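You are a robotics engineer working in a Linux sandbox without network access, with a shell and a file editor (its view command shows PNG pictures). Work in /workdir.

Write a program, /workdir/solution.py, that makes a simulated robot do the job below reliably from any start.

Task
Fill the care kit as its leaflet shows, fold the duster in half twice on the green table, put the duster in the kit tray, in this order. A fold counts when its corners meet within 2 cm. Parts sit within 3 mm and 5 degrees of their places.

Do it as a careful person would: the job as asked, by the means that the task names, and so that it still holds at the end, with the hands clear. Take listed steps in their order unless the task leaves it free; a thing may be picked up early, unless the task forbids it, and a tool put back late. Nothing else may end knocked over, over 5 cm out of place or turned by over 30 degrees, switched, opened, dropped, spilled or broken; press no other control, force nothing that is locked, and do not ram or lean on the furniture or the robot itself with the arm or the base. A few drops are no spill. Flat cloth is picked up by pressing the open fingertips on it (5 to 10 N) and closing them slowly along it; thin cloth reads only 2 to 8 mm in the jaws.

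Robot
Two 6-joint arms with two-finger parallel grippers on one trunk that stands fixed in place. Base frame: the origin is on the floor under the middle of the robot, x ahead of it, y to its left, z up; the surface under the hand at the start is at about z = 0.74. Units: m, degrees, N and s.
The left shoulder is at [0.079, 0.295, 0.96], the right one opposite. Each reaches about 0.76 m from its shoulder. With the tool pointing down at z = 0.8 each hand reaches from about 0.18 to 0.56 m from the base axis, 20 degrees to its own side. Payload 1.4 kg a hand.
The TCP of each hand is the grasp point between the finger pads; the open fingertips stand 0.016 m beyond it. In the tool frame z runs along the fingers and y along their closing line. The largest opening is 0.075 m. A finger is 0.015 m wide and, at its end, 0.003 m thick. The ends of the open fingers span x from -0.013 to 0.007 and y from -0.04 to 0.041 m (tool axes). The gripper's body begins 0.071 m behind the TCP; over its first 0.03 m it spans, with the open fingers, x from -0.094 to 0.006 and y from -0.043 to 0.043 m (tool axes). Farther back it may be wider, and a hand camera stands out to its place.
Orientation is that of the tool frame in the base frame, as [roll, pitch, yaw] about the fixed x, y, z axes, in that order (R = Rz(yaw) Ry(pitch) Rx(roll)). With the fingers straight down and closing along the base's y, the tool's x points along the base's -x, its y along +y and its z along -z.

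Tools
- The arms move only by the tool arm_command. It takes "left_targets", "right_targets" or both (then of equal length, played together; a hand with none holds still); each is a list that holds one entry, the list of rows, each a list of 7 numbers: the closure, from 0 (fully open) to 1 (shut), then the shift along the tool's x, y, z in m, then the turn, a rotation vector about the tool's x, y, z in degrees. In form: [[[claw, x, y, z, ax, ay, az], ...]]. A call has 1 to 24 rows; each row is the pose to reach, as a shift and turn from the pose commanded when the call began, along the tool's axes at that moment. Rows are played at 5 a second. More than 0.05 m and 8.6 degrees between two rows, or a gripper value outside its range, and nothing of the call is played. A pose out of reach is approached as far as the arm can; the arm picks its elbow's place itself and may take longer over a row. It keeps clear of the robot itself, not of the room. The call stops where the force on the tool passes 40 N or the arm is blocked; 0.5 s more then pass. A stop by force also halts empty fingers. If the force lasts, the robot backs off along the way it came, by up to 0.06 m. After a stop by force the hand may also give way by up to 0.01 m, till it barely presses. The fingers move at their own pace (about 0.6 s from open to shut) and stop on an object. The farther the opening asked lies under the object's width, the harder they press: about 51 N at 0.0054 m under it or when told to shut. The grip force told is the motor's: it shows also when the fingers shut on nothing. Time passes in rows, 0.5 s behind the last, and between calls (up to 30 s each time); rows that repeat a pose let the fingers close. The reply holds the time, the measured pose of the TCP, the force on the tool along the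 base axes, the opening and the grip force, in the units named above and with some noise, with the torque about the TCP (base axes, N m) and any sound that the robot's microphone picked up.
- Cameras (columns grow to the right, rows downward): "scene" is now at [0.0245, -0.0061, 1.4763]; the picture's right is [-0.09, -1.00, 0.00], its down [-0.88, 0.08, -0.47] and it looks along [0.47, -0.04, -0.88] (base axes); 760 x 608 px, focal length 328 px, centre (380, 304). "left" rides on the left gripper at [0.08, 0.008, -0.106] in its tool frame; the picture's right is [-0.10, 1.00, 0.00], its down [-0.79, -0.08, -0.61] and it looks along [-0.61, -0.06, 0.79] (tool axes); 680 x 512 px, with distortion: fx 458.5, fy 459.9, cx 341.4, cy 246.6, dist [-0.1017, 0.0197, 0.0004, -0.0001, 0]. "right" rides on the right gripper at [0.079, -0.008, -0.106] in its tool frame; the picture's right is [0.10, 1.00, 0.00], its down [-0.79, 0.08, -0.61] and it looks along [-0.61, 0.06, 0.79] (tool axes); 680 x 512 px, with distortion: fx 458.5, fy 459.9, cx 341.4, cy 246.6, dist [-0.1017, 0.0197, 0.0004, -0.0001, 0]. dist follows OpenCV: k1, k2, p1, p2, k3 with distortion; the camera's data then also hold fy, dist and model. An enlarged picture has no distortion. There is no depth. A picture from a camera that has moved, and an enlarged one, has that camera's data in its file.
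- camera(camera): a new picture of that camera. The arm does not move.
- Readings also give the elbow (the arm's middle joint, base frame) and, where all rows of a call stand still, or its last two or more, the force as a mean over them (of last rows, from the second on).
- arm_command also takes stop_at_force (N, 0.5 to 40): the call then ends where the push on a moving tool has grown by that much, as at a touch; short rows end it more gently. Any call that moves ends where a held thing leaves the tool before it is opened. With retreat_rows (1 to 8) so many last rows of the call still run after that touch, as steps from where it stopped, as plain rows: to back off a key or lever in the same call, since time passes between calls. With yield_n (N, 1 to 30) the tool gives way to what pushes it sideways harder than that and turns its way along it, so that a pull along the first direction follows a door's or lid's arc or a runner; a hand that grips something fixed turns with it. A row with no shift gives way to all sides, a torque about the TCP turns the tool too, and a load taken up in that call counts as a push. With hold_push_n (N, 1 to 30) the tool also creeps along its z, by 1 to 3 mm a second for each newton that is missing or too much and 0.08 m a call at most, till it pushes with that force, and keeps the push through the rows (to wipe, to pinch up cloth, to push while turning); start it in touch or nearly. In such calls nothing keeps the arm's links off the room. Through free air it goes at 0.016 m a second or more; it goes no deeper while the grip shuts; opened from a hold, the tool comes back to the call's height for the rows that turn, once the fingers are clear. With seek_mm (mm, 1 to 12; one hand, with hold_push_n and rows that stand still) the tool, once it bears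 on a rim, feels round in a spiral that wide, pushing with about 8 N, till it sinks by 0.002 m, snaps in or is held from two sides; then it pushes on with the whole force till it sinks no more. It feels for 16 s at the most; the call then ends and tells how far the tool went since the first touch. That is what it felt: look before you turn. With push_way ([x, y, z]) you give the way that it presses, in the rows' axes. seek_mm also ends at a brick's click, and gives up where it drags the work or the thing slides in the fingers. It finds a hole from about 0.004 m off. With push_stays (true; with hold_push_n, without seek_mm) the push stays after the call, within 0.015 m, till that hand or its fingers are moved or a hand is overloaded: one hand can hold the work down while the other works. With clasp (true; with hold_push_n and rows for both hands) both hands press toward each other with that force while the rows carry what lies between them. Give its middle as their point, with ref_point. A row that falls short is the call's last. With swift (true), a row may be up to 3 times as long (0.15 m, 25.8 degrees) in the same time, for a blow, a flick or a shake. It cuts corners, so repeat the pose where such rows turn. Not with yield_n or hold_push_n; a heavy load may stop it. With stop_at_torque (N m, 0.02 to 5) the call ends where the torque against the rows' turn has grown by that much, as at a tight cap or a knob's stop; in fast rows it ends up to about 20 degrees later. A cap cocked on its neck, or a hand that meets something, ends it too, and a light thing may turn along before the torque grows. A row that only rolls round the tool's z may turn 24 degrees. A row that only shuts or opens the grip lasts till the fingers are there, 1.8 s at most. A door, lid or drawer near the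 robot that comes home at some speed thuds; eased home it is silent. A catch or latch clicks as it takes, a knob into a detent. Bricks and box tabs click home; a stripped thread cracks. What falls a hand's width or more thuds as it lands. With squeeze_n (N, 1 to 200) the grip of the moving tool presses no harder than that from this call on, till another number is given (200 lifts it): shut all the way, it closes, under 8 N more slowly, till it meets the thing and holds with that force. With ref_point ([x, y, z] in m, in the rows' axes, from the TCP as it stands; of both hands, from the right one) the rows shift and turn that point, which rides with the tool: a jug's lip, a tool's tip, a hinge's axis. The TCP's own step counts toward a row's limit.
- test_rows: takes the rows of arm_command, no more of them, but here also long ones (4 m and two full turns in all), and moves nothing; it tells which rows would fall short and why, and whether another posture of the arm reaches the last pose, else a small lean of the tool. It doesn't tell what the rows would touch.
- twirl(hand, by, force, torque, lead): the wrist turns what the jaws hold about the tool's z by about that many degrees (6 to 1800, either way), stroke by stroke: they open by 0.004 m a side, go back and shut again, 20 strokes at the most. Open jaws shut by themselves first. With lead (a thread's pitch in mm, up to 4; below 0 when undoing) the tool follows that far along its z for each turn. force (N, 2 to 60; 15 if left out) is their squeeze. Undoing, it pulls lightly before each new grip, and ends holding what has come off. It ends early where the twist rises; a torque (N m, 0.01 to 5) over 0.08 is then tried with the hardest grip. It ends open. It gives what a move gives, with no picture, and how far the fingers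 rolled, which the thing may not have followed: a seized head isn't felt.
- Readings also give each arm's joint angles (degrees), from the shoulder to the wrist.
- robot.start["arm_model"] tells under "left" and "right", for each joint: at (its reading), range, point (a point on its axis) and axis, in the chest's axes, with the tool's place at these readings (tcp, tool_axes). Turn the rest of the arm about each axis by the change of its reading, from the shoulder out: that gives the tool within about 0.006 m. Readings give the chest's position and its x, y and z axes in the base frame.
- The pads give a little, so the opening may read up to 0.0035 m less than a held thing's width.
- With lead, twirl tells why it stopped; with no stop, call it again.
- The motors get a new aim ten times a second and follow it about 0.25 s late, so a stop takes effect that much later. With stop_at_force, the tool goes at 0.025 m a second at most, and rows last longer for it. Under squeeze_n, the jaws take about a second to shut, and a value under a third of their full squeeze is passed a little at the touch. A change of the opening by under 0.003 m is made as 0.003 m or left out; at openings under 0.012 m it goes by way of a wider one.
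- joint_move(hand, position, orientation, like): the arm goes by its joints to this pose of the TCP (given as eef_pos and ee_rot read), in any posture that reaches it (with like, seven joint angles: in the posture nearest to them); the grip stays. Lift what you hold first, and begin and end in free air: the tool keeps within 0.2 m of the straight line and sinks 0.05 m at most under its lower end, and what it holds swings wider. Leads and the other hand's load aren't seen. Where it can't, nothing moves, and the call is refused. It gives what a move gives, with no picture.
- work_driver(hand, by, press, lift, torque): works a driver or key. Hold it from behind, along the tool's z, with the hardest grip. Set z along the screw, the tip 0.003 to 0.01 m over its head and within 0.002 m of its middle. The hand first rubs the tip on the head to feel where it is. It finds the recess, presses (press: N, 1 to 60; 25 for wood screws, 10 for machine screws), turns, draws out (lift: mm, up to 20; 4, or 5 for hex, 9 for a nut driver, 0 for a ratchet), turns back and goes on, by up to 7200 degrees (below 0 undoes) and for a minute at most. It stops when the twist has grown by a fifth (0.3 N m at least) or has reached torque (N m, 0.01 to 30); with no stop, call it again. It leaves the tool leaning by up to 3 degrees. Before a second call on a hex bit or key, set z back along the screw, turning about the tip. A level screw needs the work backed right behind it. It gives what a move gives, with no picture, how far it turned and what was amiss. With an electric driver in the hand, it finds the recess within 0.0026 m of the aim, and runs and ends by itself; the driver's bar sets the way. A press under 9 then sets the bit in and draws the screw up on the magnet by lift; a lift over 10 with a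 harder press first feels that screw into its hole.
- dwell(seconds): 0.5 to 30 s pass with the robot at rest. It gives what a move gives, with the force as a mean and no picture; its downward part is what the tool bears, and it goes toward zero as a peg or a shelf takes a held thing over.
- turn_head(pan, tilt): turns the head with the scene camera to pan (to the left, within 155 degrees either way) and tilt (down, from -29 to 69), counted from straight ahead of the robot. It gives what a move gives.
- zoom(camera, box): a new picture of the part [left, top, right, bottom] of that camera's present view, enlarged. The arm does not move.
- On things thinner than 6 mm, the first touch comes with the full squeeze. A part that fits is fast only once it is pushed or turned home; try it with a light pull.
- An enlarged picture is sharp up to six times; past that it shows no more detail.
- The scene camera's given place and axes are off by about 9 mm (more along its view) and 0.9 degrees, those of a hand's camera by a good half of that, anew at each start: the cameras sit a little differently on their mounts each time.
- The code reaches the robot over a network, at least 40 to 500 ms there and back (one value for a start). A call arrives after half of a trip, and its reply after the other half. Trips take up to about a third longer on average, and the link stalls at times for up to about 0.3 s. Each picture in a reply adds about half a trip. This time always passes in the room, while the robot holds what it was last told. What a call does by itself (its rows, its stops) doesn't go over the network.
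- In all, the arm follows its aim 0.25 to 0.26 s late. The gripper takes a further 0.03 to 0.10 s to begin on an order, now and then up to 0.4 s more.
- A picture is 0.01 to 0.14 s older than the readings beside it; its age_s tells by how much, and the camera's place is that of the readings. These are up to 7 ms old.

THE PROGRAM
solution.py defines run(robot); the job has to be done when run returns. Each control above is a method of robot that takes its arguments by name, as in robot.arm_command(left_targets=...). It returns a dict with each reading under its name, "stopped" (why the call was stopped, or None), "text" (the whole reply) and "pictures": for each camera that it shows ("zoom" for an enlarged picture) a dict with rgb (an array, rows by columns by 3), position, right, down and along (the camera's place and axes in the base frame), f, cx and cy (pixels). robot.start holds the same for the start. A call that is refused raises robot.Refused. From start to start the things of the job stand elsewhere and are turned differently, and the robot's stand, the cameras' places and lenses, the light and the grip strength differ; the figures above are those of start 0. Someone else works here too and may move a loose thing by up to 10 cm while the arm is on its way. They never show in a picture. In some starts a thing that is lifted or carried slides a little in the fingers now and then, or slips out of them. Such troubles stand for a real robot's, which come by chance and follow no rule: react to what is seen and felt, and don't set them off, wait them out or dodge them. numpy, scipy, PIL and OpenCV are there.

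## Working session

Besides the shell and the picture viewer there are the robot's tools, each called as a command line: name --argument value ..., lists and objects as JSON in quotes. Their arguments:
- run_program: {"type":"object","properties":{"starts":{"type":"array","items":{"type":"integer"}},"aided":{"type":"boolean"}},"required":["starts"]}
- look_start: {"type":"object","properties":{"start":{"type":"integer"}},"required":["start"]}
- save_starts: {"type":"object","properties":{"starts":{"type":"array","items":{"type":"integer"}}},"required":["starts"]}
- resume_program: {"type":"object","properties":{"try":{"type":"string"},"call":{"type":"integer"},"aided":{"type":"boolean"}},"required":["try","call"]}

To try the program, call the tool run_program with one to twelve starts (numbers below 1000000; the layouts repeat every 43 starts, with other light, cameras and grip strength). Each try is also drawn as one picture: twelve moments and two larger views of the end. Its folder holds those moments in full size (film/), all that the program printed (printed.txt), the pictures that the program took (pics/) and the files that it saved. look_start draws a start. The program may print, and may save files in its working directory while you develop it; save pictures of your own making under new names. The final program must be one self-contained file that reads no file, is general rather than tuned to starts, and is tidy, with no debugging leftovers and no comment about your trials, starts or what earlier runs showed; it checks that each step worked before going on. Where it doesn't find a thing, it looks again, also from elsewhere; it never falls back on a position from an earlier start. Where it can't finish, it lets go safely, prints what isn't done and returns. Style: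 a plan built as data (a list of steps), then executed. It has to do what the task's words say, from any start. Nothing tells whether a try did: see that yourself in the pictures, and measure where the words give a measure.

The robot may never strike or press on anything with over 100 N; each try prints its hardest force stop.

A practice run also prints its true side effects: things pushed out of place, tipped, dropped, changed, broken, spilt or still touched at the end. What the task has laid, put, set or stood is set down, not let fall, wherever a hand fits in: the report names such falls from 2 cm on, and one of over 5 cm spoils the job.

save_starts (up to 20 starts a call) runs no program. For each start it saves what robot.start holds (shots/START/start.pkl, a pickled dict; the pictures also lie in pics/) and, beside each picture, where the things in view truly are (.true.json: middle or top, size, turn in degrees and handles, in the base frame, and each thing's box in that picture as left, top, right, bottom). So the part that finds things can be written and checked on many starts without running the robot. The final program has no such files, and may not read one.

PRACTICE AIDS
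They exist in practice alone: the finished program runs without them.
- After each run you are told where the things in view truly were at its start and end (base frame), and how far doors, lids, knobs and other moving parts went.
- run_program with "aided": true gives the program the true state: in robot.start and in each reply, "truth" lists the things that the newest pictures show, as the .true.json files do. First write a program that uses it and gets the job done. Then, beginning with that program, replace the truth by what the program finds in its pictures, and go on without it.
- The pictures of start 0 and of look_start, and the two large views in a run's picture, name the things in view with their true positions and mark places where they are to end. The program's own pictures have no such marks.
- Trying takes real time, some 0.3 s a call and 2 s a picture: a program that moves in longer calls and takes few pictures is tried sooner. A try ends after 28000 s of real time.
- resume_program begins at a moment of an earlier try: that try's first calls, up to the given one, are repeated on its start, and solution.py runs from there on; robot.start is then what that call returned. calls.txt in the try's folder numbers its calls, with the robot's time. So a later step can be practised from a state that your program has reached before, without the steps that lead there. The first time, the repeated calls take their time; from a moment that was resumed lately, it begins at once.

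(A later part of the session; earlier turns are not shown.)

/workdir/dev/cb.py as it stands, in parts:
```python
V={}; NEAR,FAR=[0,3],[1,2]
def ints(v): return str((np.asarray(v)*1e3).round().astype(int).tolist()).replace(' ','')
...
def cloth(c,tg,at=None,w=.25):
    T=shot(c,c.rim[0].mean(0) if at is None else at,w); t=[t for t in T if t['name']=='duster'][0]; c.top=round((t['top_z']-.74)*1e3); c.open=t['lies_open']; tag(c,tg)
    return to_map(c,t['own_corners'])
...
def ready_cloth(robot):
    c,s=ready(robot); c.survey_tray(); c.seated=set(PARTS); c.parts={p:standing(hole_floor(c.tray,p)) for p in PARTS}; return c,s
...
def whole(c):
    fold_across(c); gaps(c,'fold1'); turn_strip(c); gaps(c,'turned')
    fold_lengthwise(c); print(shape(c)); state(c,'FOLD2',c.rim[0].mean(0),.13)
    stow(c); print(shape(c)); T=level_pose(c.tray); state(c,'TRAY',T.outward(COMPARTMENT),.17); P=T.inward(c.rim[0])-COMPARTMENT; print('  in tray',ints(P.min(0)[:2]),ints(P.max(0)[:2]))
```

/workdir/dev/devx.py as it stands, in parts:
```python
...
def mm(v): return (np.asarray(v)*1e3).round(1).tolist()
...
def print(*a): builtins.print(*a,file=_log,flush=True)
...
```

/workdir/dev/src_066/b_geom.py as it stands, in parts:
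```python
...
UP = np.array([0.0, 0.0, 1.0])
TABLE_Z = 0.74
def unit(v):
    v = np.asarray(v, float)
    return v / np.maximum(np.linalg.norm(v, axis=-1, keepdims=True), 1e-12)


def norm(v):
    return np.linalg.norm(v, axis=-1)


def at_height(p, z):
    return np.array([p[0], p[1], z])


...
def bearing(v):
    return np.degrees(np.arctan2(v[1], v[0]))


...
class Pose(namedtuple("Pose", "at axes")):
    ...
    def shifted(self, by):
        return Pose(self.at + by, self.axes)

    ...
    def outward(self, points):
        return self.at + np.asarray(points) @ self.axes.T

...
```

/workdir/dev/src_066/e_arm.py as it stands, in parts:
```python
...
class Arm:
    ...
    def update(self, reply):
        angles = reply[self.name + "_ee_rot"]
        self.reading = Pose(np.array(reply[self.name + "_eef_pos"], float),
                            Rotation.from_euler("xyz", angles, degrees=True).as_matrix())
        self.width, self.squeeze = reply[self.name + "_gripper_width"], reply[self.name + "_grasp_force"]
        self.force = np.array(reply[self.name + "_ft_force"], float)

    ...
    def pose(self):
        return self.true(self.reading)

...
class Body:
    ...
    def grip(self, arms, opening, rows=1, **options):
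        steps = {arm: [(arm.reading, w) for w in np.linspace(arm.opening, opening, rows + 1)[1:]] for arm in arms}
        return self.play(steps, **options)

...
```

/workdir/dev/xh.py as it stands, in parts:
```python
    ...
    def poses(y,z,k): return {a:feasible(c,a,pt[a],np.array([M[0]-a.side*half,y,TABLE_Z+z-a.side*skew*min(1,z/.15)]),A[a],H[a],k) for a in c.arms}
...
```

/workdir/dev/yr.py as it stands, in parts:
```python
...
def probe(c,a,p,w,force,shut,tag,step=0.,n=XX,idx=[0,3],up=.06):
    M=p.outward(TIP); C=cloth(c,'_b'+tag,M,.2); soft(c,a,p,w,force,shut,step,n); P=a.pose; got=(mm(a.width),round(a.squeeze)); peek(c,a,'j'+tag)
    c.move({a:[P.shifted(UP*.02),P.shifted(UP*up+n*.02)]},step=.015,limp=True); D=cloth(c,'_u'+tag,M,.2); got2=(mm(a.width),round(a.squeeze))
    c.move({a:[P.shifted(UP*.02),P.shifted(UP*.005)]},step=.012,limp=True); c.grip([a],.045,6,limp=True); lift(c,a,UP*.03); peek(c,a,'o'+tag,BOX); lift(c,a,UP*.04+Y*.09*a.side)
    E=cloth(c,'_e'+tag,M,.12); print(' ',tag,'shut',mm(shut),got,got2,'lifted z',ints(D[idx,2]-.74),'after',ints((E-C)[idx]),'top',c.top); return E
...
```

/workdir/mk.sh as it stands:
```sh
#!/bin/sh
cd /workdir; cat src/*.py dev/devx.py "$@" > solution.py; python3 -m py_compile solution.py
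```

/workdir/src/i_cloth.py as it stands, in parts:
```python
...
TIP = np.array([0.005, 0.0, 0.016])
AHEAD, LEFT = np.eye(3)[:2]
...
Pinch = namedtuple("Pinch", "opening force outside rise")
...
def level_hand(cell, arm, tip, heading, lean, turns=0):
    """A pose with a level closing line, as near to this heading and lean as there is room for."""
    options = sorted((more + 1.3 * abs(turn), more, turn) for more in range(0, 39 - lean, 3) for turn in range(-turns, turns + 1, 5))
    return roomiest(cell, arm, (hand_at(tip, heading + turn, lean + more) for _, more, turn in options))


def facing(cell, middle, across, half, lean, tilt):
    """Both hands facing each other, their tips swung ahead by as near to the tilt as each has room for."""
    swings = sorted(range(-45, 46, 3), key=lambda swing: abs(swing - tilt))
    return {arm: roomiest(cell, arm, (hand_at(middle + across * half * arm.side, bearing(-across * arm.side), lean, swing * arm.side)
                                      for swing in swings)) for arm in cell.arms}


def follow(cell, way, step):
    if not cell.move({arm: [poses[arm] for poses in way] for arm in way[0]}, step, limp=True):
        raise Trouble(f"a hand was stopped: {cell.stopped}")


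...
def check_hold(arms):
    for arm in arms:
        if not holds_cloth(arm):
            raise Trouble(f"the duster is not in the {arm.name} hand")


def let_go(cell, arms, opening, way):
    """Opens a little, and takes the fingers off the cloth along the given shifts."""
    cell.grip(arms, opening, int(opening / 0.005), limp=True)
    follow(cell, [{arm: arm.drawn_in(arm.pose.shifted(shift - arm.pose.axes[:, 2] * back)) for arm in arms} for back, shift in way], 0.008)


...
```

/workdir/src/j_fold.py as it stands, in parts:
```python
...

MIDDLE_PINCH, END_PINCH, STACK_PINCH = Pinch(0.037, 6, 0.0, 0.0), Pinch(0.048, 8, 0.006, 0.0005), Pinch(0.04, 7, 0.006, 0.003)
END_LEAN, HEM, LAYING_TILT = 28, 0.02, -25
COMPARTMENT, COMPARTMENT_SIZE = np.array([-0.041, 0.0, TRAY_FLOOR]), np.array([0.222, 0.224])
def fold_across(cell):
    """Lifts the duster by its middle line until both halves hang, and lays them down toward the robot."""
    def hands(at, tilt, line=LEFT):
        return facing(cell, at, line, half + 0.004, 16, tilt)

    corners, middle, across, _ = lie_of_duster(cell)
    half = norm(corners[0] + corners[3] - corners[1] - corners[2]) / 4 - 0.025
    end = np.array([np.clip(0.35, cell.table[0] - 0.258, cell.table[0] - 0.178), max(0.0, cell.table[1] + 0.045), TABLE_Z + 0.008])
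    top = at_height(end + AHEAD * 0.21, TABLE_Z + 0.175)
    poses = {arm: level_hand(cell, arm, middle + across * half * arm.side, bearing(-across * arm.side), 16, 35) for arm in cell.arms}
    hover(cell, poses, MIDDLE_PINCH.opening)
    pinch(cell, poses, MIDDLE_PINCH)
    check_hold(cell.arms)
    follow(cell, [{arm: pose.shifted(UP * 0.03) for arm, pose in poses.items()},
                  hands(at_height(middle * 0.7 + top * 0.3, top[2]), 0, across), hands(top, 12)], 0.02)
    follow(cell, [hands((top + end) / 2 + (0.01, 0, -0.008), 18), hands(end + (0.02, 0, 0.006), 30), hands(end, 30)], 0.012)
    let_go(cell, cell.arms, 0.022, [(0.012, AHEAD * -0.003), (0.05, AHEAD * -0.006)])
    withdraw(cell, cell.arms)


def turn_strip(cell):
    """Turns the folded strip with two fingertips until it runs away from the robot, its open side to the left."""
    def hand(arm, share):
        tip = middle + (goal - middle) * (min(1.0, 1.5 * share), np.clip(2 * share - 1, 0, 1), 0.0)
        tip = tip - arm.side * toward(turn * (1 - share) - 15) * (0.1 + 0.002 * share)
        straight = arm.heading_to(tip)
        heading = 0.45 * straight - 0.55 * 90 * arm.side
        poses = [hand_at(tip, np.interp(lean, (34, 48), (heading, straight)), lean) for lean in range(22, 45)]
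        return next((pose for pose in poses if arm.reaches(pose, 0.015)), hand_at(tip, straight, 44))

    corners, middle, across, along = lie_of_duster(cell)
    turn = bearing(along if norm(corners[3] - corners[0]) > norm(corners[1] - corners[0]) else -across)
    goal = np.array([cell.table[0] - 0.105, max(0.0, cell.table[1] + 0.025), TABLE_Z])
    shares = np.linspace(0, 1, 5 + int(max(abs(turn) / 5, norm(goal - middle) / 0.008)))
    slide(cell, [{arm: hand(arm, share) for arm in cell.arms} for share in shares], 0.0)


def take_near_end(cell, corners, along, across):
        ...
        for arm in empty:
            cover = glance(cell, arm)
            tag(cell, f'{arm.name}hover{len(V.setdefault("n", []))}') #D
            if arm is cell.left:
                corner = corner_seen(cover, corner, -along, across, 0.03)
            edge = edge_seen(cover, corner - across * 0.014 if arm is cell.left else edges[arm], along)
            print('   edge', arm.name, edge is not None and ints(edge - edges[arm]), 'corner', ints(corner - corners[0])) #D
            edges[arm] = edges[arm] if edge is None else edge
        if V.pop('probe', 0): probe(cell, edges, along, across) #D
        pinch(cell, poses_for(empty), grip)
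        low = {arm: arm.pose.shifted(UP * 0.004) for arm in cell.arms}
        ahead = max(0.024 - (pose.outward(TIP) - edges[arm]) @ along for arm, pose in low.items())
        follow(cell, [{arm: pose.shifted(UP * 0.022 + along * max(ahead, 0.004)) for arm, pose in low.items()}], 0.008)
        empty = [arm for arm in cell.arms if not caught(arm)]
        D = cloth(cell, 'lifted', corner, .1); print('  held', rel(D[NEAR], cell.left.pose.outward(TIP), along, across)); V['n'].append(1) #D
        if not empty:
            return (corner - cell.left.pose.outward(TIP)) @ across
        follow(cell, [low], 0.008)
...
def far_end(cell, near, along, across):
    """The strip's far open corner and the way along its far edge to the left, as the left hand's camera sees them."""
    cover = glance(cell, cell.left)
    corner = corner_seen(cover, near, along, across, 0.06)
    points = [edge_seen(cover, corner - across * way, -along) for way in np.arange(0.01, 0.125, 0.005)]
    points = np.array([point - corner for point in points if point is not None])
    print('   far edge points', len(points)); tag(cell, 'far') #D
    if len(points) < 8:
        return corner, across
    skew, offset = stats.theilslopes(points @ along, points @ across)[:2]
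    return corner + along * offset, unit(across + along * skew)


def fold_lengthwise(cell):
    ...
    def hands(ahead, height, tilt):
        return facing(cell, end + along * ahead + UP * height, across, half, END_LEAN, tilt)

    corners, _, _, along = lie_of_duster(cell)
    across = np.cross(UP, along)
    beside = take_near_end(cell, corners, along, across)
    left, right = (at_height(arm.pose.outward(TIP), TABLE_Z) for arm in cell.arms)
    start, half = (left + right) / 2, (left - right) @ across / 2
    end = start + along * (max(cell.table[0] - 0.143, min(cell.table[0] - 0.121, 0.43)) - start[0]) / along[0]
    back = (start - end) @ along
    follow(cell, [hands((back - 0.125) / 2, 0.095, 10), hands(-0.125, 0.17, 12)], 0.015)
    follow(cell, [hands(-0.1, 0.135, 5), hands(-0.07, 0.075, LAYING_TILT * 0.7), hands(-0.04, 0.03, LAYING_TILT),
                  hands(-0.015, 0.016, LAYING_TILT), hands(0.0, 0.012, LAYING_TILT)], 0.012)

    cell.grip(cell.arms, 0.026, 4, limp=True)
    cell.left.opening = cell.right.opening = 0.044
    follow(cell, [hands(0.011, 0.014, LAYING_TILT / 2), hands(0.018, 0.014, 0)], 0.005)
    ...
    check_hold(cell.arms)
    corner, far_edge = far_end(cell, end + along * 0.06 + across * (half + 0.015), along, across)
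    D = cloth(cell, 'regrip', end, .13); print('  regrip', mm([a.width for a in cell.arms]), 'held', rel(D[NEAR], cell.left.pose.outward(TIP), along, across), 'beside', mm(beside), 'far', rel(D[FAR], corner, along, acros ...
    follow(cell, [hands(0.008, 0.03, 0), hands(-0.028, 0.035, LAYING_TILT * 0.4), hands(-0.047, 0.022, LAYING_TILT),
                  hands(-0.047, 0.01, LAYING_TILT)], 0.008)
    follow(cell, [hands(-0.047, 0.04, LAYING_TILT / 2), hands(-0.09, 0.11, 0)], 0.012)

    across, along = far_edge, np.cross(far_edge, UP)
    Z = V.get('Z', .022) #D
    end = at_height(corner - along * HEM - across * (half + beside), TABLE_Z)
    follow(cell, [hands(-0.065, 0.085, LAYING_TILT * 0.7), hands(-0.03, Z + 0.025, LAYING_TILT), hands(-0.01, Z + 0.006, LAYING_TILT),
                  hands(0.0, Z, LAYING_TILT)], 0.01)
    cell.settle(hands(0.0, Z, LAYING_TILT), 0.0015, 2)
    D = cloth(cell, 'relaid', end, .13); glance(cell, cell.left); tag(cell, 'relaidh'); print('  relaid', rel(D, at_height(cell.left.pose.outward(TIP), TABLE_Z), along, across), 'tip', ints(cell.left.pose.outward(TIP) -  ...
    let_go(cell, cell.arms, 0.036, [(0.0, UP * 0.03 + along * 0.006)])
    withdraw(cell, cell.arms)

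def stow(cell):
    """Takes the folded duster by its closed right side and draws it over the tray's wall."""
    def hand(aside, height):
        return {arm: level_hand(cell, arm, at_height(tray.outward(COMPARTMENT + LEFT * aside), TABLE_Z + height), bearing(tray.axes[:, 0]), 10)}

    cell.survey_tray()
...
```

View /workdir/pics/m.png

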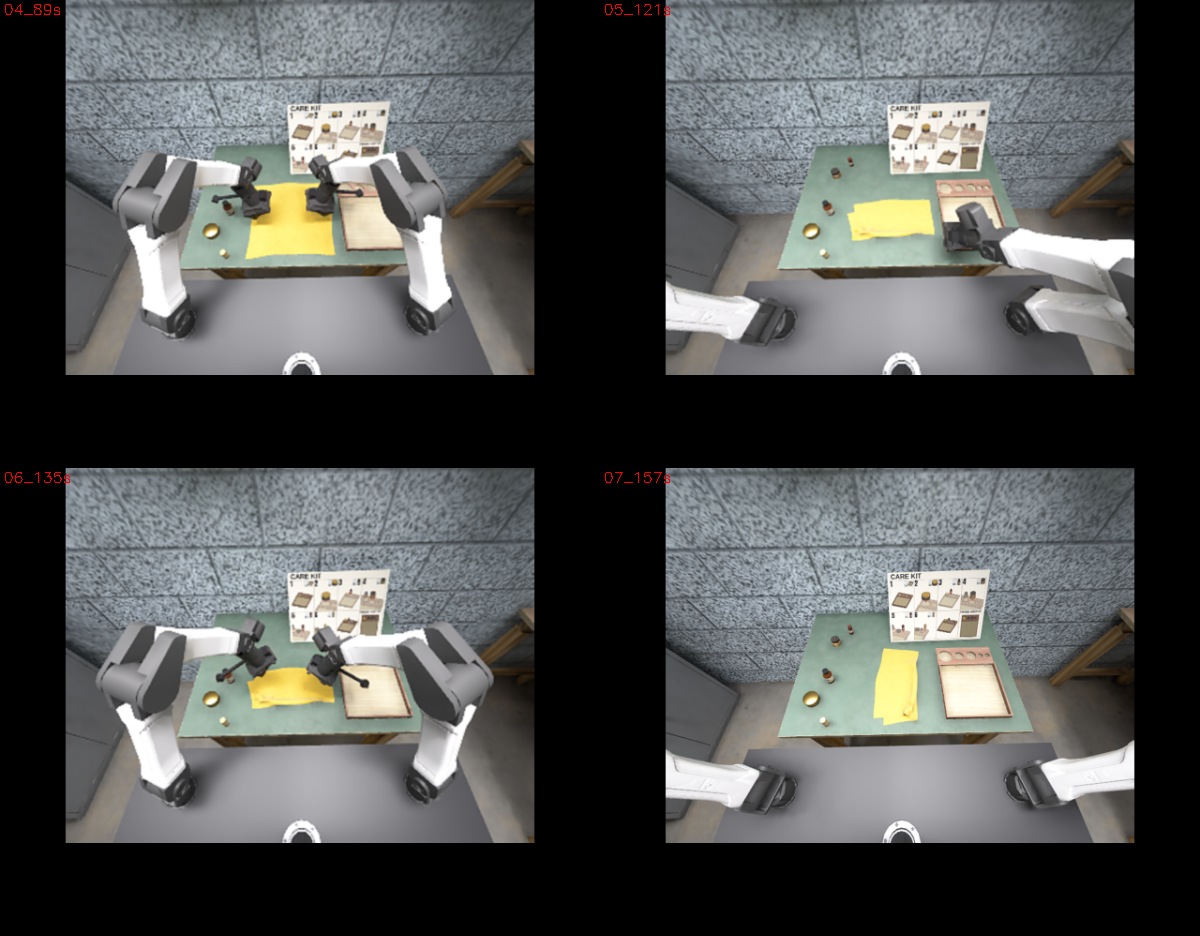

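```bash
cd /workdir && ls -t dev/*.py | head -20; grep -n "def fold1" -A22 dev/ya.py | head -60; grep -n "def release" -A8 dev/*.py | head -40
```

```text
dev/t61.py
dev/cc.py
dev/t60.py
dev/cb.py
dev/zc.py
dev/zb.py
dev/zz.py
dev/za.py
dev/ka.py
dev/t51.py
dev/t50.py
dev/t47.py
dev/t46.py
dev/t45.py
dev/t44.py
dev/t43.py
dev/rep.py
dev/kb.py
dev/devx.py
dev/t42.py
55:def fold1(c,inset=.025,lean=16,pull=.004,drag=.04,tilt=30,z=.008):
56-    c.survey_duster(); K=duster_corners(c.rim); C=cloth(c,'start'); c.info=[]
57-    u=unit(flat(K[0]+K[3]-K[1]-K[2])); M=at_height(K.mean(0),TABLE_Z); half=norm(K[0]+K[3]-K[1]-K[2])/4-inset
58-    end=np.array([np.clip(.35,c.x0+.05,c.x0+.13),max(0,c.table[1]+.045),TABLE_Z+z]); top=end+XX*(.17+drag)+UP*(.175-z)
59-    P=level(c,M,u,half,lean); gather(c,P,.037,6); half+=pull; assert min(a.width for a in c.arms)>.001
60-    W=[{a:p.shifted(UP*.03) for a,p in P.items()},facing(c,(M+UP*.175)*.7+top*.3,u,half,lean,0),facing(c,top,Y,half,lean,12)]; follow(c,W,step=.02)
61-    W=[facing(c,m,Y,half,lean,t) for m,t in (((top+end+XX*.02)/2-UP*drag*.2,tilt*.6),(end+XX*.02+UP*.006,tilt),(end,tilt))]; follow(c,W,step=.012)
62-    print(' plan',c.info); let_go(c,c.arms,-XX); clear(c,c.arms)
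63-    C=cloth(c,'fold1',end+XX*.08); print('GAPS',mm(C[3]-C[0])[:2],mm(C[2]-C[1])[:2])
64-def rect(c):
65-    c.survey_duster(); K=duster_corners(c.rim)
66-    if norm(K[0]-K[1])<norm(K[1]-K[2]): K=np.roll(K,1,0)
67-    return at_height(K.mean(0),TABLE_Z),unit(flat(K[1]+K[2]-K[0]-K[3])),K
68-def spin(c,offset=-15,r=.10,force=3,stretch=.002,rows=22,gy=.0):
69-    M,u,K=rect(c); u=u*np.sign(-u[1]); h=bearing(u); G=np.array([np.clip(.43,c.x0+.18,c.x0+.225),max(0.,c.table[1]+gy),TABLE_Z])
70-    def at(k): return {a:M+(G-M)*[min(1,1.5*k),np.clip(2*k-1,0,1),0]-a.side*dirv(h*(1-k)+offset)*(r+stretch*k) for a in c.arms}
71-    def path(k):
72-        P={}
73-        for a,p in at(k).items():
74-            head=.45*a.heading_to(p)-.55*90*a.side
75-            P[a]=next((q for q in (placing(TIP,p,attitude(head-(head-a.heading_to(p))*max(0,l-34)/14,l)) for l in range(22,45)) if a.reaches(q,.015)),placing(TIP,p,attitude(a.heading_to(p),44)))
76-        return P
77-    P=path(0); c.grip(c.arms,0)
```

```bash
cd /workdir && for r in 04* 05* 06*; do :; done; grep -h -i "fold1.*GAPS\|GAPS.*fold1\|^GAPS\| GAPS" runs/0[456]*/log.txt | cut -c1-80 | head -150 | awk '{printf "%s | ", $0} NR%3==0{print ""}' | cut -c1-200 | tail -50
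```

```text
GAPS [-2.9, -8.0] [1.1, -4.0] | GAPS [5.1, -2.9] [4.0, 1.1] angle -3 len 320.8 | GAPS [-2.9, -8.0] [-3.0, -7.0] | 
GAPS [3.0, -4.0] [6.0, -3.0] angle -3 len 320.8 | GAPS [-3.0, -6.0] [-1.0, -6.0] | GAPS [1.0, -5.0] [5.0, -1.0] angle -6 len 315.2 | 
GAPS [-1.1, -9.0] [-0.1, -5.0] | GAPS [4.0, -2.0] [5.0, 0.9] angle -2 len 318.2 | GAPS [-0.8, -14.0] [-12.8, -15.2] | 
GAPS [11.0, -3.9] [14.2, -13.8] angle -4 len 311.7 | GAPS [-0.9, -12.0] [-5.9, -10.1] | GAPS [7.1, -4.9] [8.1, -8.9] angle -13 len 319.2 | 
GAPS [-2.9, -8.0] [2.1, -3.0] | GAPS [4.1, -4.9] [3.0, 2.1] angle -4 len 320.4 | GAPS [-2.9, -9.0] [1.0, -4.0] | 
GAPS [5.0, -5.0] [5.0, 1.0] angle -3 len 320.8 | GAPS [-3.0, -7.0] [-1.0, -6.0] | GAPS [4.0, -3.0] [5.0, -1.0] angle -3 len 321.4 | 
GAPS [-4.0, -8.0] [1.0, -3.0] | GAPS [5.0, -5.0] [5.0, 2.0] angle -3 len 321.6 | GAPS [-2.9, -7.0] [-2.9, -5.0] | 
GAPS [3.0, -4.0] [6.0, -0.9] angle -3 len 319.8 | GAPS [-2.1, -10.0] [1.0, -3.0] | GAPS [7.0, -3.0] [4.0, 2.0] angle -3 len 320.6 | 
GAPS [-2.8, -9.0] [1.1, -3.0] | GAPS [5.1, -4.9] [4.0, 0.1] angle -2 len 320.7 | GAPS [-1.9, -8.0] [0.0, -5.0] | 
GAPS [5.0, -3.0] [5.0, 0.0] angle -3 len 320.6 | GAPS [-2.0, -6.0] [-0.0, -5.0] | GAPS [1.0, -5.0] [5.0, -1.0] angle -5 len 315.5 | 
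GAPS [-3.0, -8.0] [-0.0, -4.0] | GAPS [5.0, -4.0] [5.0, 1.0] angle -4 len 321.8 | GAPS [-1.9, -7.0] [-1.9, -6.0] | 
GAPS [4.0, -4.0] [6.0, -1.9] angle -2 len 319.4 | GAPS [-2.0, -9.0] [1.0, -4.0] | GAPS [6.0, -4.0] [6.0, -0.0] angle -3 len 321.5 | 
GAPS [-1.8, -9.0] [1.0, -2.0] | GAPS [5.1, -3.9] [3.0, 1.1] angle -4 len 318.3 | GAPS [-3.0, -7.0] [1.0, -6.0] | 
GAPS [3.0, -5.0] [4.0, 1.0] angle -3 len 320.8 | GAPS [-3.0, -7.0] [-1.0, -6.0] | GAPS [2.0, -4.0] [6.0, -1.0] angle -3 len 317.6 | 
GAPS [-3.0, -9.0] [2.0, -3.0] | GAPS [5.0, -5.0] [5.0, 2.0] angle -4 len 321.8 | GAPS [-4.9, -6.1] [-0.9, -5.0] | 
GAPS [2.1, -5.0] [5.0, -0.9] angle -4 len 320.1 | GAPS [-4.0, -8.0] [1.0, -4.0] | GAPS [4.0, -4.0] [5.0, 1.0] angle -4 len 320.7 | 
GAPS [-2.8, -9.0] [0.1, -3.0] | GAPS [6.1, -3.9] [5.0, 0.1] angle -3 len 322.0 | GAPS [-4.0, -7.0] [0.0, -4.0] | 
GAPS [3.0, -4.0] [4.0, 2.0] angle -2 len 320.5 | GAPS [-3.0, -7.0] [-1.0, -6.0] | GAPS [2.0, -4.0] [6.0, -1.0] angle -3 len 316.4 | 
GAPS [-3.0, -9.0] [1.0, -2.0] | GAPS [6.0, -4.0] [5.0, 2.0] angle -3 len 321.6 | GAPS [-2.9, -7.0] [-1.9, -5.0] | 
GAPS [4.0, -4.0] [5.0, -1.9] angle -3 len 319.7 | GAPS [-2.1, -14.0] [2.0, -1.0] | GAPS [10.0, -3.1] [2.0, 2.0] angle -5 len 321.1 | 
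GAPS [-1.8, -9.0] [0.0, -2.0] | GAPS [7.1, -4.9] [4.0, 0.1] angle -4 len 322.4 | GAPS [-2.0, -7.0] [0.0, -6.0] | 
GAPS [4.0, -4.0] [6.0, 1.0] angle -3 len 320.8 | GAPS [-2.0, -7.0] [-1.0, -5.0] | GAPS [3.0, -4.0] [5.0, -1.0] angle -3 len 319.6 | 
GAPS [-3.0, -9.0] [1.0, -3.0] | GAPS [5.0, -4.0] [4.0, 2.0] angle -3 len 321.7 | GAPS [-1.9, -7.0] [-2.9, -5.0] | 
GAPS [3.0, -4.0] [5.0, -1.9] angle -3 len 320.7 | GAPS [-3.0, -7.0] [1.0, -5.0] | GAPS [3.0, -4.0] [5.0, -0.0] angle -4 len 320.9 | 
GAPS [-3.8, -9.1] [0.1, -3.0] | GAPS [5.1, -4.9] [4.0, 0.1] angle -4 len 322.5 | GAPS [-0.9, -8.0] [1.0, -4.0] | 
GAPS [4.0, -3.0] [5.0, 1.0] angle -3 len 320.8 | GAPS [-1.0, -14.0] [-11.0, -14.0] | GAPS [12.0, -4.0] [15.0, -10.0] angle -2 len 318.1 | 
GAPS [-3.0, -9.0] [2.0, -3.0] | GAPS [5.0, -4.0] [4.0, 2.0] angle -3 len 320.7 | GAPS [-1.9, -8.0] [-1.9, -5.0] | 
GAPS [4.0, -4.0] [6.0, -1.9] angle -3 len 321.6 | GAPS [-2.0, -8.0] [1.0, -4.0] | GAPS [5.0, -4.0] [4.0, 2.0] angle -3 len 321.6 | 
GAPS [-1.9, -8.0] [0.1, -3.0] | spun None GAPS [-8,-1] [-5,1] angle 4 | GAPS [-1.9, -9.0] [1.0, -5.0] | 
spun None GAPS [-8,-1] [-10,0] angle 3 | GAPS [-3.0, -6.0] [-1.0, -6.0] | spun None GAPS [-7,-1] [-9,1] angle 4 | 
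GAPS [-3.0, -9.0] [2.0, -3.0] | spun None GAPS [-9,0] [-7,0] angle 4 | GAPS [-1.8, -13.0] [-10.8, -13.1] | 
spun None GAPS [-14,-1] [-16,10] angle 5 | GAPS [-3.0, -8.0] [1.0, -5.0] | spun None GAPS [-8,-1] [-9,0] angle 4 | 
GAPS [-2.9, -8.0] [1.1, -3.0] | spun None GAPS [4,-4] [3,1] angle -3 | GAPS [-1.9, -8.0] [0.0, -4.0] | 
spun None GAPS [4,-4] [5,1] angle -3 | GAPS [-2.0, -7.0] [-1.0, -5.0] | spun None GAPS [3,-4] [5,-1] angle -2 | 
GAPS [-3.0, -8.0] [-0.0, -4.0] | spun None GAPS [6,-4] [5,1] angle -3 | GAPS [-1.9, -11.0] [4.1, -5.0] | 
spun None GAPS [6,-4] [5,4] angle -5 | GAPS [-5.1, -12.0] [-8.0, -9.0] | spun None GAPS [8,-8] [9,-8] angle -4 | 
GAPS [-2.9, -8.0] [-0.9, -4.0] | spun None GAPS [5,-4] [4,0] angle -2 | GAPS [-2.0, -7.0] [1.0, -5.0] | 
spun None GAPS [3,-3] [5,1] angle -1 | GAPS [-3.0, -7.0] [-1.0, -6.0] | spun None GAPS [3,-4] [6,0] angle -2 | 
GAPS [-4.0, -8.0] [-1.0, -3.0] | spun None GAPS [5,-6] [5,0] angle -3 | GAPS [-3.9, -7.0] [-1.9, -6.0] | 
spun None GAPS [4,-5] [5,-2] angle -3 | GAPS [-2.0, -8.0] [-1.0, -5.0] | spun None GAPS [3,-4] [5,0] angle -4 | 
GAPS [-2.9, -8.0] [1.0, -2.0] | spun None GAPS [6,-6] [5,1] angle -4 | GAPS [-0.9, -13.0] [-7.9, -11.1] | 
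spun None GAPS [11,-3] [10,-2] angle -10 | GAPS [-3.0, -6.0] [-1.0, -5.0] | spun None GAPS [2,-3] [4,-1] angle -4 | 
GAPS [-3.0, -8.0] [1.0, -3.0] | spun None GAPS [5,-5] [5,2] angle -4 | GAPS [-3.9, -6.0] [-1.0, -3.0] | 
spun None GAPS [4,-5] [5,0] angle -2 | GAPS [-3.0, -7.0] [1.0, -4.0] | spun None GAPS [3,-5] [4,1] angle -3 | 
GAPS [-1.8, -9.0] [0.1, -4.0] | spun None GAPS [5,-4] [5,0] angle -3 | GAPS [-2.0, -7.0] [0.0, -5.0] | 
spun None GAPS [3,-3] [6,2] angle -3 | GAPS [-2.0, -7.0] [-1.0, -5.0] | spun None GAPS [4,-4] [6,-1] angle -3 | 
GAPS [-3.0, -8.0] [1.0, -4.0] | spun None GAPS [4,-4] [5,1] angle -3 | GAPS [-4.9, -6.1] [-1.9, -5.0] | 
spun None GAPS [3,-6] [5,-1] angle -2 | GAPS [-3.0, -9.0] [1.0, -4.0] | spun None GAPS [5,-4] [5,2] angle -3 | 
GAPS [-2.9, -7.1] [1.1, -4.0] | spun None GAPS [4,-4] [3,1] angle -2 | GAPS [-4.0, -6.0] [0.0, -4.0] | 
spun None GAPS [2,-6] [5,0] angle -2 | GAPS [-3.0, -6.0] [-1.0, -5.0] | spun None GAPS [2,-4] [5,-1] angle -4 | 
```

```bash
cd /workdir && sed -n 1,54p dev/ya.py | cut -c1-260; grep -l "GAPS \[-[01]\.[0-9], -1[234]\.[0-9]\] \[-[0-9]*\.[0-9], -1" runs/0[456]*/log.txt; grep -h "fold1" runs/067*/log.txt runs/068*/log.txt | cut -c1-120
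```

```text
import os
TIP=np.array([.005,0,.016]); XX=np.array([1.,0,0]); Y=np.array([0,1.,0])
def dirv(b): return about_z(b)[:,0]
def spread(C): return mm(max(norm(p-q) for p in C for q in C))
def ready(robot):
    s=layout(robot); path=f'/workdir/dev/cal/{s}.pkl'
    if os.path.exists(path):
        c=restore(robot,path); c.left.opening=c.right.opening=WIDEST; c.park(c.left); c.park(c.right); c.call('turn_head',pan=0,tilt=HEAD_TILT)
        c.rim=(np.array([[*LAY[s][:2],.74]]),None)
    else:
        c=setup(robot); dump(c,path[:-4])
    c.x0=c.table[0]-.308; return c,s
def pairs(tag,C): print(' ',tag,'SPREAD',spread(C),'far T-B',mm(C[2]-C[1])[:2],'held T-B',mm(C[3]-C[0])[:2],'held-far',mm((C[0]+C[3]-C[1]-C[2])/2)[:2])
CAM=box_points((.068,-.028,-.137),(.108,.028,-.097),.02); BODY=box_points((-.094,-.066,-.101),(.006,.066,-.071),.02); WR=box_points((-.075,-.035,-.2),(-.01,.035,-.1),.03)
def room(a,p):
    pts=p.outward(np.vstack([CAM,BODY,WR])); return min(a.leeway(p),np.maximum(pts[:,0]-.165,pts[:,2]-.84).min()+.002,pts[:,2].min()-.735)
def facing(c,m,u,half,lean,tilt,spare=.012):
    """u points left; tilt>0: tips point outward."""
    best=None
    for t in sorted(np.arange(tilt-48,tilt+49,3.),key=lambda t:abs(t-tilt)):
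        if abs(t)>45: continue
        T=turned(-u*np.radians(t)); P={a:placing(TIP,m+u*half*a.side,T@attitude(bearing(-u*a.side),lean)) for a in c.arms}
        r=min(room(a,p) for a,p in P.items())
        if best is None or r>best[0]: best=r,t,P
        if r>spare: break
    c.info.append((round(best[1]),round(best[0]*1e3))); return best[2]
def level(c,m,u,half,lean):
    P={}
    for a in c.arms:
        opts=[(l,t,placing(TIP,m+u*half*a.side,attitude(bearing(-u*a.side)+t*a.side,l))) for _,l,t in sorted((l-lean+1.3*abs(t),l,t) for l in range(lean,35,3) for t in range(-20,36,5))]
        l,t,P[a]=next((o for o in opts if room(a,o[2])>.012),None) or max(opts,key=lambda o:room(a,o[2])); c.info.append(('L',l,t))
    return P
def follow(c,W,**k): return c.move({a:[P[a] for P in W] for a in W[0]},limp=True,**k)
def down(c,arms): return np.mean([a.reading.axes.T@-UP for a in arms],0).tolist()
def gather(c,poses,w,force,out=0.,u=Y,step=0.,inward=XX):
    """step: how much higher the finger on the `inward` side stands."""
    arms=list(poses); c.grip(arms,w); tip=lambda x:np.arcsin(step/max(x,.02)); ax=np.cross(inward,UP)
    poses={a:p.turned_about(p.outward(TIP),turned(ax*tip(w))).shifted(UP*step/2) for a,p in poses.items()}
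    for a,p in poses.items(): c.travel(a,p.shifted(-p.axes[:,2]*.04),height=.84)
    low={a:p.shifted(UP*.007) for a,p in poses.items()}
    c.move({a:[p] for a,p in low.items()},step=.01); c.settle(low)
    n=min(14,int(w/.0032)); ws=[w]*8+list(np.linspace(w,0,n+1)[1:])+[0]*2
    c.play({a:[(a.reading.turned_about(a.reading.outward(TIP),turned(ax*(tip(x)-tip(w)))).shifted(u*a.side*out*min(1,i/8)),x) for i,x in enumerate(ws)] for a in arms},limp=True,hold_push_n=force,push_way=down(c,arms))
    print(' shut',[mm(a.pose.outward(TIP)-p.outward(TIP)) for a,p in poses.items()],[a.width for a in arms],c.stopped and c.stopped[:60]); return {a:a.pose.outward(TIP) for a in arms}
def note(c,tag): open('tags.txt','a').write(f"{tag} {c.robot.pics}\n")
def peek(c,a,tag,box=(170,90,510,345)): c.from_hand(a,box); note(c,tag)
def clear(c,arms):
    if len(arms)>1:
        d=unit(flat(c.left.pose.at-c.right.pose.at))
        c.move({a:[a.drawn_in(a.pose.shifted(UP*.03+d*a.side*.03+[0,.05*a.side,0]))] for a in arms})
    for a in sorted(arms,key=lambda a:a.pose.at[0]): c.park(a)
def let_go(c,arms,way,w=.022):
    c.grip(arms,w,4,limp=True)
    c.move({a:[a.drawn_in(a.pose.shifted(-a.pose.axes[:,2]*d+way*e)) for d,e in((.012,.003),(.05,.006))] for a in arms},step=.008,limp=True)
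runs/040_start29/log.txt
runs/040_start9/log.txt
runs/046_start14/log.txt
runs/047_start29/log.txt
runs/050_start10/log.txt
fold1 GAPS [-3,-8] [1,-3] angle -90 sides [321,159,326,155] box 333x164 fill 0.90 at 421,33
fold1 GAPS [-4,-6] [0,-5] angle -89 sides [321,158,329,155] box 332x164 fill 0.90 at 423,73
fold1 GAPS [-2,-7] [-1,-5] angle -89 sides [320,157,329,156] box 164x330 fill 0.91 at 428,66
fold1 GAPS [-1,-7] [-2,-5] angle -90 sides [321,159,328,154] box 333x166 fill 0.89 at 386,69
fold1 GAPS [-4,-8] [2,-2] angle -89 sides [321,157,326,157] box 164x332 fill 0.90 at 421,21
fold1 GAPS [-4,-5] [-1,-4] angle -90 sides [319,160,328,158] box 330x167 fill 0.89 at 419,138
fold1 GAPS [42,-21] [-1,-25] angle -82 sides [316,158,322,159] box 172x345 fill 0.87 at 412,45
fold1 GAPS [-3,-10] [-1,-8] angle -91 sides [324,135,331,153] box 332x160 fill 0.91 at 422,70
fold1 GAPS [-3,-7] [-1,-6] angle -90 sides [320,159,329,155] box 333x165 fill 0.89 at 430,68
fold1 GAPS [0,-11] [0,-5] angle -91 sides [322,159,328,153] box 334x164 fill 0.90 at 384,72
fold1 GAPS [-2,-10] [0,-2] angle -89 sides [322,157,325,153] box 333x163 fill 0.90 at 422,21
fold1 GAPS [-3,-7] [-1,-5] angle -89 sides [320,161,329,155] box 333x166 fill 0.89 at 422,138
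```

```bash
cd /workdir && python3 - <<'E'
import re
p='src/j_fold.py'; s=open(p).read()
s=s.replace("Pinch(0.048, 8, 0.006, 0.0005), Pinch(0.04, 7, 0.006, 0.003)","Pinch(0.048, 8, 0.006, 0.0014), Pinch(0.05, 7, 0.006, 0.003)")
s=s.replace("END_LEAN, HEM, LAYING_TILT = 28, 0.02, -25","END_LEAN, HEM, LAYING_TILT = 28, 0.026, -25")
s=s.replace("return facing(cell, at, line, half + 0.004, 16, tilt)","return facing(cell, at, line, half, 16, tilt)")
s=s.replace("""    check_hold(cell.arms)
    follow(cell, [{arm: pose.shifted(UP * 0.03) for arm, pose in poses.items()},""","""    check_hold(cell.arms)
    half = norm(cell.left.pose.outward(TIP) - cell.right.pose.outward(TIP)) / 2
    half += V.get('pull', 0) #D
    if 'sq' in V: cell.grip(cell.arms, 0.0, squeeze_n=V['sq']) #D
    follow(cell, [{arm: arm.pose.shifted(UP * 0.03) for arm in cell.arms},""")
s=s.replace("""    let_go(cell, cell.arms, 0.022, [(0.012, AHEAD * -0.003), (0.05, AHEAD * -0.006)])
""","""    print('   laid', mm([a.width for a in cell.arms]), [round(a.squeeze) for a in cell.arms]); A = [a.pose.at for a in cell.arms] #D
    cell.grip(cell.arms, 0.022, 4, limp=True, squeeze_n=200); print('   spring', [ints(a.pose.at - p) for a, p in zip(cell.arms, A)]) #D
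    let_go(cell, cell.arms, 0.022, [(0.012, AHEAD * -0.003), (0.05, AHEAD * -0.006)])
    cloth(cell, 'off1', end + AHEAD * .08); print('   top', cell.top) #D
""")
s=s.replace("goal = np.array([cell.table[0] - 0.105,","goal = np.array([max(0.398, cell.table[0] - 0.105),")
s=s.replace("return corner + along * offset, unit(across + along * skew)","return corner + along * offset, unit(across + along * np.clip(skew, -0.1, 0.1))")
s=s.replace("(max(cell.table[0] - 0.143, min(cell.table[0] - 0.121, 0.43)) - start[0])","(max(0.378, cell.table[0] - 0.143, min(cell.table[0] - 0.121, 0.43)) - start[0])")
s=s.replace("Z = V.get('Z', .022) #D","Z = V.get('Z', .028) #D")
s=s.replace("        if V.pop('probe', 0): probe(cell, edges, along, across) #D\n","")
s=s.replace("""    def hand(aside, height):
        return {arm: level_hand(cell, arm, at_height(tray.outward(COMPARTMENT + LEFT * aside), TABLE_Z + height), bearing(tray.axes[:, 0]), 10)}
""","""    def hand(aside, height):
        return {arm: level_hand(cell, arm, at_height(tray.outward(COMPARTMENT + LEFT * aside + AHEAD * V.get('along', 0)), TABLE_Z + height), bearing(tray.axes[:, 0]), 10)}
""")
open(p,'w').write(s)
E
cat > dev/cc.py <<'E'
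def experiment(robot):
    c,s=ready_cloth(robot)
    pull,sq,al,H={14:(.001,20,0,.07),28:(.001,20,.04,.07),10:(.001,200,0,.07),22:(.003,20,.04,.07),0:(.001,200,-.04,.07),9:(.003,20,.055,.06)}[s]
    V.update(pull=pull,sq=sq,along=al,H=H); print('V',V)
    whole(c)
E
./mk.sh dev/ka.py dev/cb.py dev/cc.py
```

```text
(no output)
```

run_program --starts '[14,28,10,22,0,9]' --aided true

```text
start 14: the program ran to its end; ended at 203 s after 125 calls; force stops 0; side effects: none; picture: runs/069_start14/film.png
truly, at the start (base frame, m): polish tin middle [0.423, 0.418, 0.755], turned 28.0 degrees; oil bottle middle [0.679, 0.383, 0.779], turned -144.0 degrees; buffing brush middle [0.544, 0.39, 0.759], turned 39.0 degrees; filler stick middle [0.738, 0.304, 0.765], turned 170.0 degrees; filler stick middle [0.523, 0.318, 0.765], turned 159.0 degrees; duster middle [0.537, 0.109, 0.74], its own corners [[0.358, 0.264, 0.741], [0.383, -0.058, 0.741], [0.705, -0.04, 0.741], [0.68, 0.282, 0.741]], 100% lying open; green table top [0.635, 0.03, 0.74], turned -90.0 degrees; kit tray top [0.489, -0.236, 0.745], turned -90.0 degrees; kit tray middle [0.53, -0.236, 0.753], turned -90.0 degrees
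truly, at the end (base frame, m): polish tin middle [0.423, 0.418, 0.755], turned 28.0 degrees; oil bottle middle [0.679, 0.383, 0.779], turned -144.0 degrees; buffing brush middle [0.544, 0.39, 0.759], turned 39.0 degrees; filler stick middle [0.738, 0.304, 0.765], turned 170.0 degrees; filler stick middle [0.523, 0.318, 0.765], turned 159.0 degrees; duster middle [0.484, -0.208, 0.753], its own corners [[0.593, -0.225, 0.753], [0.457, -0.069, 0.741], [0.46, -0.074, 0.742], [0.56, -0.18, 0.753]], 34% lying open; green table top [0.635, 0.03, 0.74], turned -90.0 degrees; kit tray top [0.489, -0.236, 0.745], turned -90.0 degrees

start 28: the program ran to its end; ended at 217 s after 120 calls; force stops 0; side effects: none; picture: runs/069_start28/film.png
truly, at the start (base frame, m): polish tin middle [0.632, 0.287, 0.755], turned 166.0 degrees; oil bottle middle [0.336, 0.251, 0.779], turned -75.0 degrees; buffing brush middle [0.282, 0.401, 0.759], turned -177.0 degrees; filler stick middle [0.551, 0.331, 0.765], turned 133.0 degrees; filler stick middle [0.334, 0.373, 0.765], turned -18.0 degrees; duster middle [0.435, 0.049, 0.74], its own corners [[0.238, 0.181, 0.741], [0.303, -0.136, 0.741], [0.621, -0.077, 0.741], [0.556, 0.239, 0.741]], 100% lying open; green table top [0.535, -0.02, 0.74], turned -90.0 degrees; kit tray top [0.389, -0.286, 0.745], turned -90.0 degrees; kit tray middle [0.43, -0.286, 0.753], turned -90.0 degrees
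truly, at the end (base frame, m): polish tin middle [0.632, 0.287, 0.755], turned 166.0 degrees; oil bottle middle [0.336, 0.251, 0.779], turned -75.0 degrees; buffing brush middle [0.282, 0.401, 0.759], turned -177.0 degrees; filler stick middle [0.551, 0.331, 0.765], turned 133.0 degrees; filler stick middle [0.334, 0.373, 0.765], turned -18.0 degrees; duster middle [0.395, -0.282, 0.749], its own corners [[0.48, -0.223, 0.752], [0.484, -0.231, 0.746], [0.481, -0.213, 0.746], [0.489, -0.227, 0.749]], 27% lying open; green table top [0.535, -0.02, 0.74], turned -90.0 degrees; kit tray top [0.389, -0.286, 0.745], turned -90.0 degrees

start 10: the program ran to its end; ended at 237 s after 123 calls; force stops 0; side effects: none; picture: runs/069_start10/film.png
truly, at the start (base frame, m): polish tin middle [0.428, 0.342, 0.755], turned -80.0 degrees; oil bottle middle [0.648, 0.422, 0.779], turned -50.0 degrees; buffing brush middle [0.514, 0.308, 0.759], turned -131.0 degrees; filler stick middle [0.561, 0.388, 0.765], turned 73.0 degrees; filler stick middle [0.338, 0.396, 0.765], turned 82.0 degrees; duster middle [0.489, 0.084, 0.74], its own corners [[0.312, 0.242, 0.741], [0.333, -0.081, 0.741], [0.655, -0.067, 0.741], [0.635, 0.256, 0.741]], 100% lying open; green table top [0.585, 0.03, 0.74], turned -90.0 degrees; kit tray top [0.439, -0.236, 0.745], turned -90.0 degrees; kit tray middle [0.48, -0.236, 0.753], turned -90.0 degrees
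truly, at the end (base frame, m): polish tin middle [0.428, 0.342, 0.755], turned -80.0 degrees; oil bottle middle [0.648, 0.422, 0.779], turned -50.0 degrees; buffing brush middle [0.514, 0.308, 0.759], turned -131.0 degrees; filler stick middle [0.561, 0.388, 0.765], turned 73.0 degrees; filler stick middle [0.338, 0.396, 0.765], turned 82.0 degrees; duster middle [0.429, -0.248, 0.751], its own corners [[0.506, -0.178, 0.752], [0.486, -0.166, 0.746], [0.488, -0.152, 0.746], [0.504, -0.171, 0.751]], 26% lying open; green table top [0.585, 0.03, 0.74], turned -90.0 degrees; kit tray top [0.439, -0.236, 0.745], turned -90.0 degrees

start 22: the program ran to its end; ended at 210 s after 125 calls; force stops 0; side effects: none; picture: runs/069_start22/film.png
truly, at the start (base frame, m): polish tin middle [0.339, 0.359, 0.755], turned -154.0 degrees; oil bottle middle [0.567, 0.349, 0.779], turned 108.0 degrees; buffing brush middle [0.57, 0.228, 0.759], turned -84.0 degrees; filler stick middle [0.458, 0.405, 0.765], turned 178.0 degrees; filler stick middle [0.417, 0.304, 0.765], turned 162.0 degrees; duster middle [0.378, 0.077, 0.74], its own corners [[0.201, 0.235, 0.741], [0.221, -0.088, 0.741], [0.544, -0.074, 0.741], [0.524, 0.248, 0.741]], 100% lying open; green table top [0.485, 0.03, 0.74], turned -90.0 degrees; kit tray top [0.339, -0.236, 0.745], turned -90.0 degrees; kit tray middle [0.38, -0.236, 0.753], turned -90.0 degrees; care kit leaflet middle [0.682, -0.091, 0.873], turned -87.0 degrees
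truly, at the end (base frame, m): polish tin middle [0.339, 0.359, 0.755], turned -154.0 degrees; oil bottle middle [0.567, 0.349, 0.779], turned 108.0 degrees; buffing brush middle [0.57, 0.228, 0.759], turned -84.0 degrees; filler stick middle [0.458, 0.405, 0.765], turned 178.0 degrees; filler stick middle [0.417, 0.304, 0.765], turned 162.0 degrees; duster middle [0.401, -0.162, 0.762], its own corners [[0.496, -0.24, 0.759], [0.479, -0.032, 0.741], [0.465, -0.026, 0.741], [0.409, -0.172, 0.746]], 29% lying open; green table top [0.485, 0.03, 0.74], turned -90.0 degrees; kit tray top [0.339, -0.236, 0.745], turned -90.0 degrees

start 0: the program ran to its end; ended at 206 s after 128 calls; force stops 0; side effects: none; picture: runs/069_start0/film.png
truly, at the start (base frame, m): polish tin middle [0.356, 0.335, 0.755], turned 120.0 degrees; oil bottle middle [0.445, 0.283, 0.779], turned 68.0 degrees; buffing brush middle [0.637, 0.288, 0.759], turned 42.0 degrees; filler stick middle [0.701, 0.227, 0.765], turned -64.0 degrees; filler stick middle [0.264, 0.264, 0.765], turned -78.0 degrees; duster middle [0.423, 0.032, 0.74], its own corners [[0.253, 0.196, 0.741], [0.262, -0.128, 0.741], [0.585, -0.125, 0.741], [0.576, 0.198, 0.741]], 100% lying open; green table top [0.535, -0.02, 0.74], turned -90.0 degrees; kit tray top [0.389, -0.286, 0.745], turned -90.0 degrees; kit tray middle [0.43, -0.286, 0.753], turned -90.0 degrees
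truly, at the end (base frame, m): polish tin middle [0.356, 0.335, 0.755], turned 120.0 degrees; oil bottle middle [0.445, 0.283, 0.779], turned 68.0 degrees; buffing brush middle [0.637, 0.288, 0.759], turned 42.0 degrees; filler stick middle [0.701, 0.227, 0.765], turned -64.0 degrees; filler stick middle [0.264, 0.264, 0.765], turned -78.0 degrees; duster middle [0.371, -0.295, 0.75], its own corners [[0.443, -0.214, 0.751], [0.428, -0.209, 0.746], [0.43, -0.209, 0.747], [0.442, -0.211, 0.747]], 26% lying open; green table top [0.535, -0.02, 0.74], turned -90.0 degrees; kit tray top [0.389, -0.286, 0.745], turned -90.0 degrees

start 9: the program ran to its end; ended at 228 s after 122 calls; force stops 0; side effects: none; picture: runs/069_start9/film.png
truly, at the start (base frame, m): polish tin middle [0.685, 0.394, 0.755], turned -11.0 degrees; oil bottle middle [0.376, 0.381, 0.779], turned -39.0 degrees; buffing brush middle [0.436, 0.351, 0.759], turned -90.0 degrees; filler stick middle [0.611, 0.43, 0.765], turned 170.0 degrees; filler stick middle [0.433, 0.45, 0.765], turned 130.0 degrees; duster middle [0.51, 0.149, 0.74], its own corners [[0.331, 0.304, 0.741], [0.356, -0.019, 0.741], [0.679, 0.001, 0.741], [0.653, 0.323, 0.741]], 100% lying open; green table top [0.585, 0.08, 0.74], turned -90.0 degrees; kit tray top [0.439, -0.186, 0.745], turned -90.0 degrees; kit tray middle [0.48, -0.186, 0.753], turned -90.0 degrees
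truly, at the end (base frame, m): polish tin middle [0.685, 0.394, 0.755], turned -11.0 degrees; oil bottle middle [0.376, 0.381, 0.779], turned -39.0 degrees; buffing brush middle [0.436, 0.351, 0.759], turned -90.0 degrees; filler stick middle [0.611, 0.43, 0.765], turned 170.0 degrees; filler stick middle [0.433, 0.45, 0.765], turned 130.0 degrees; duster middle [0.455, -0.185, 0.752], its own corners [[0.558, -0.158, 0.767], [0.546, -0.135, 0.746], [0.549, -0.136, 0.746], [0.549, -0.186, 0.746]], 26% lying open; green table top [0.585, 0.08, 0.74], turned -90.0 degrees; kit tray top [0.439, -0.186, 0.745], turned -90.0 degrees
```

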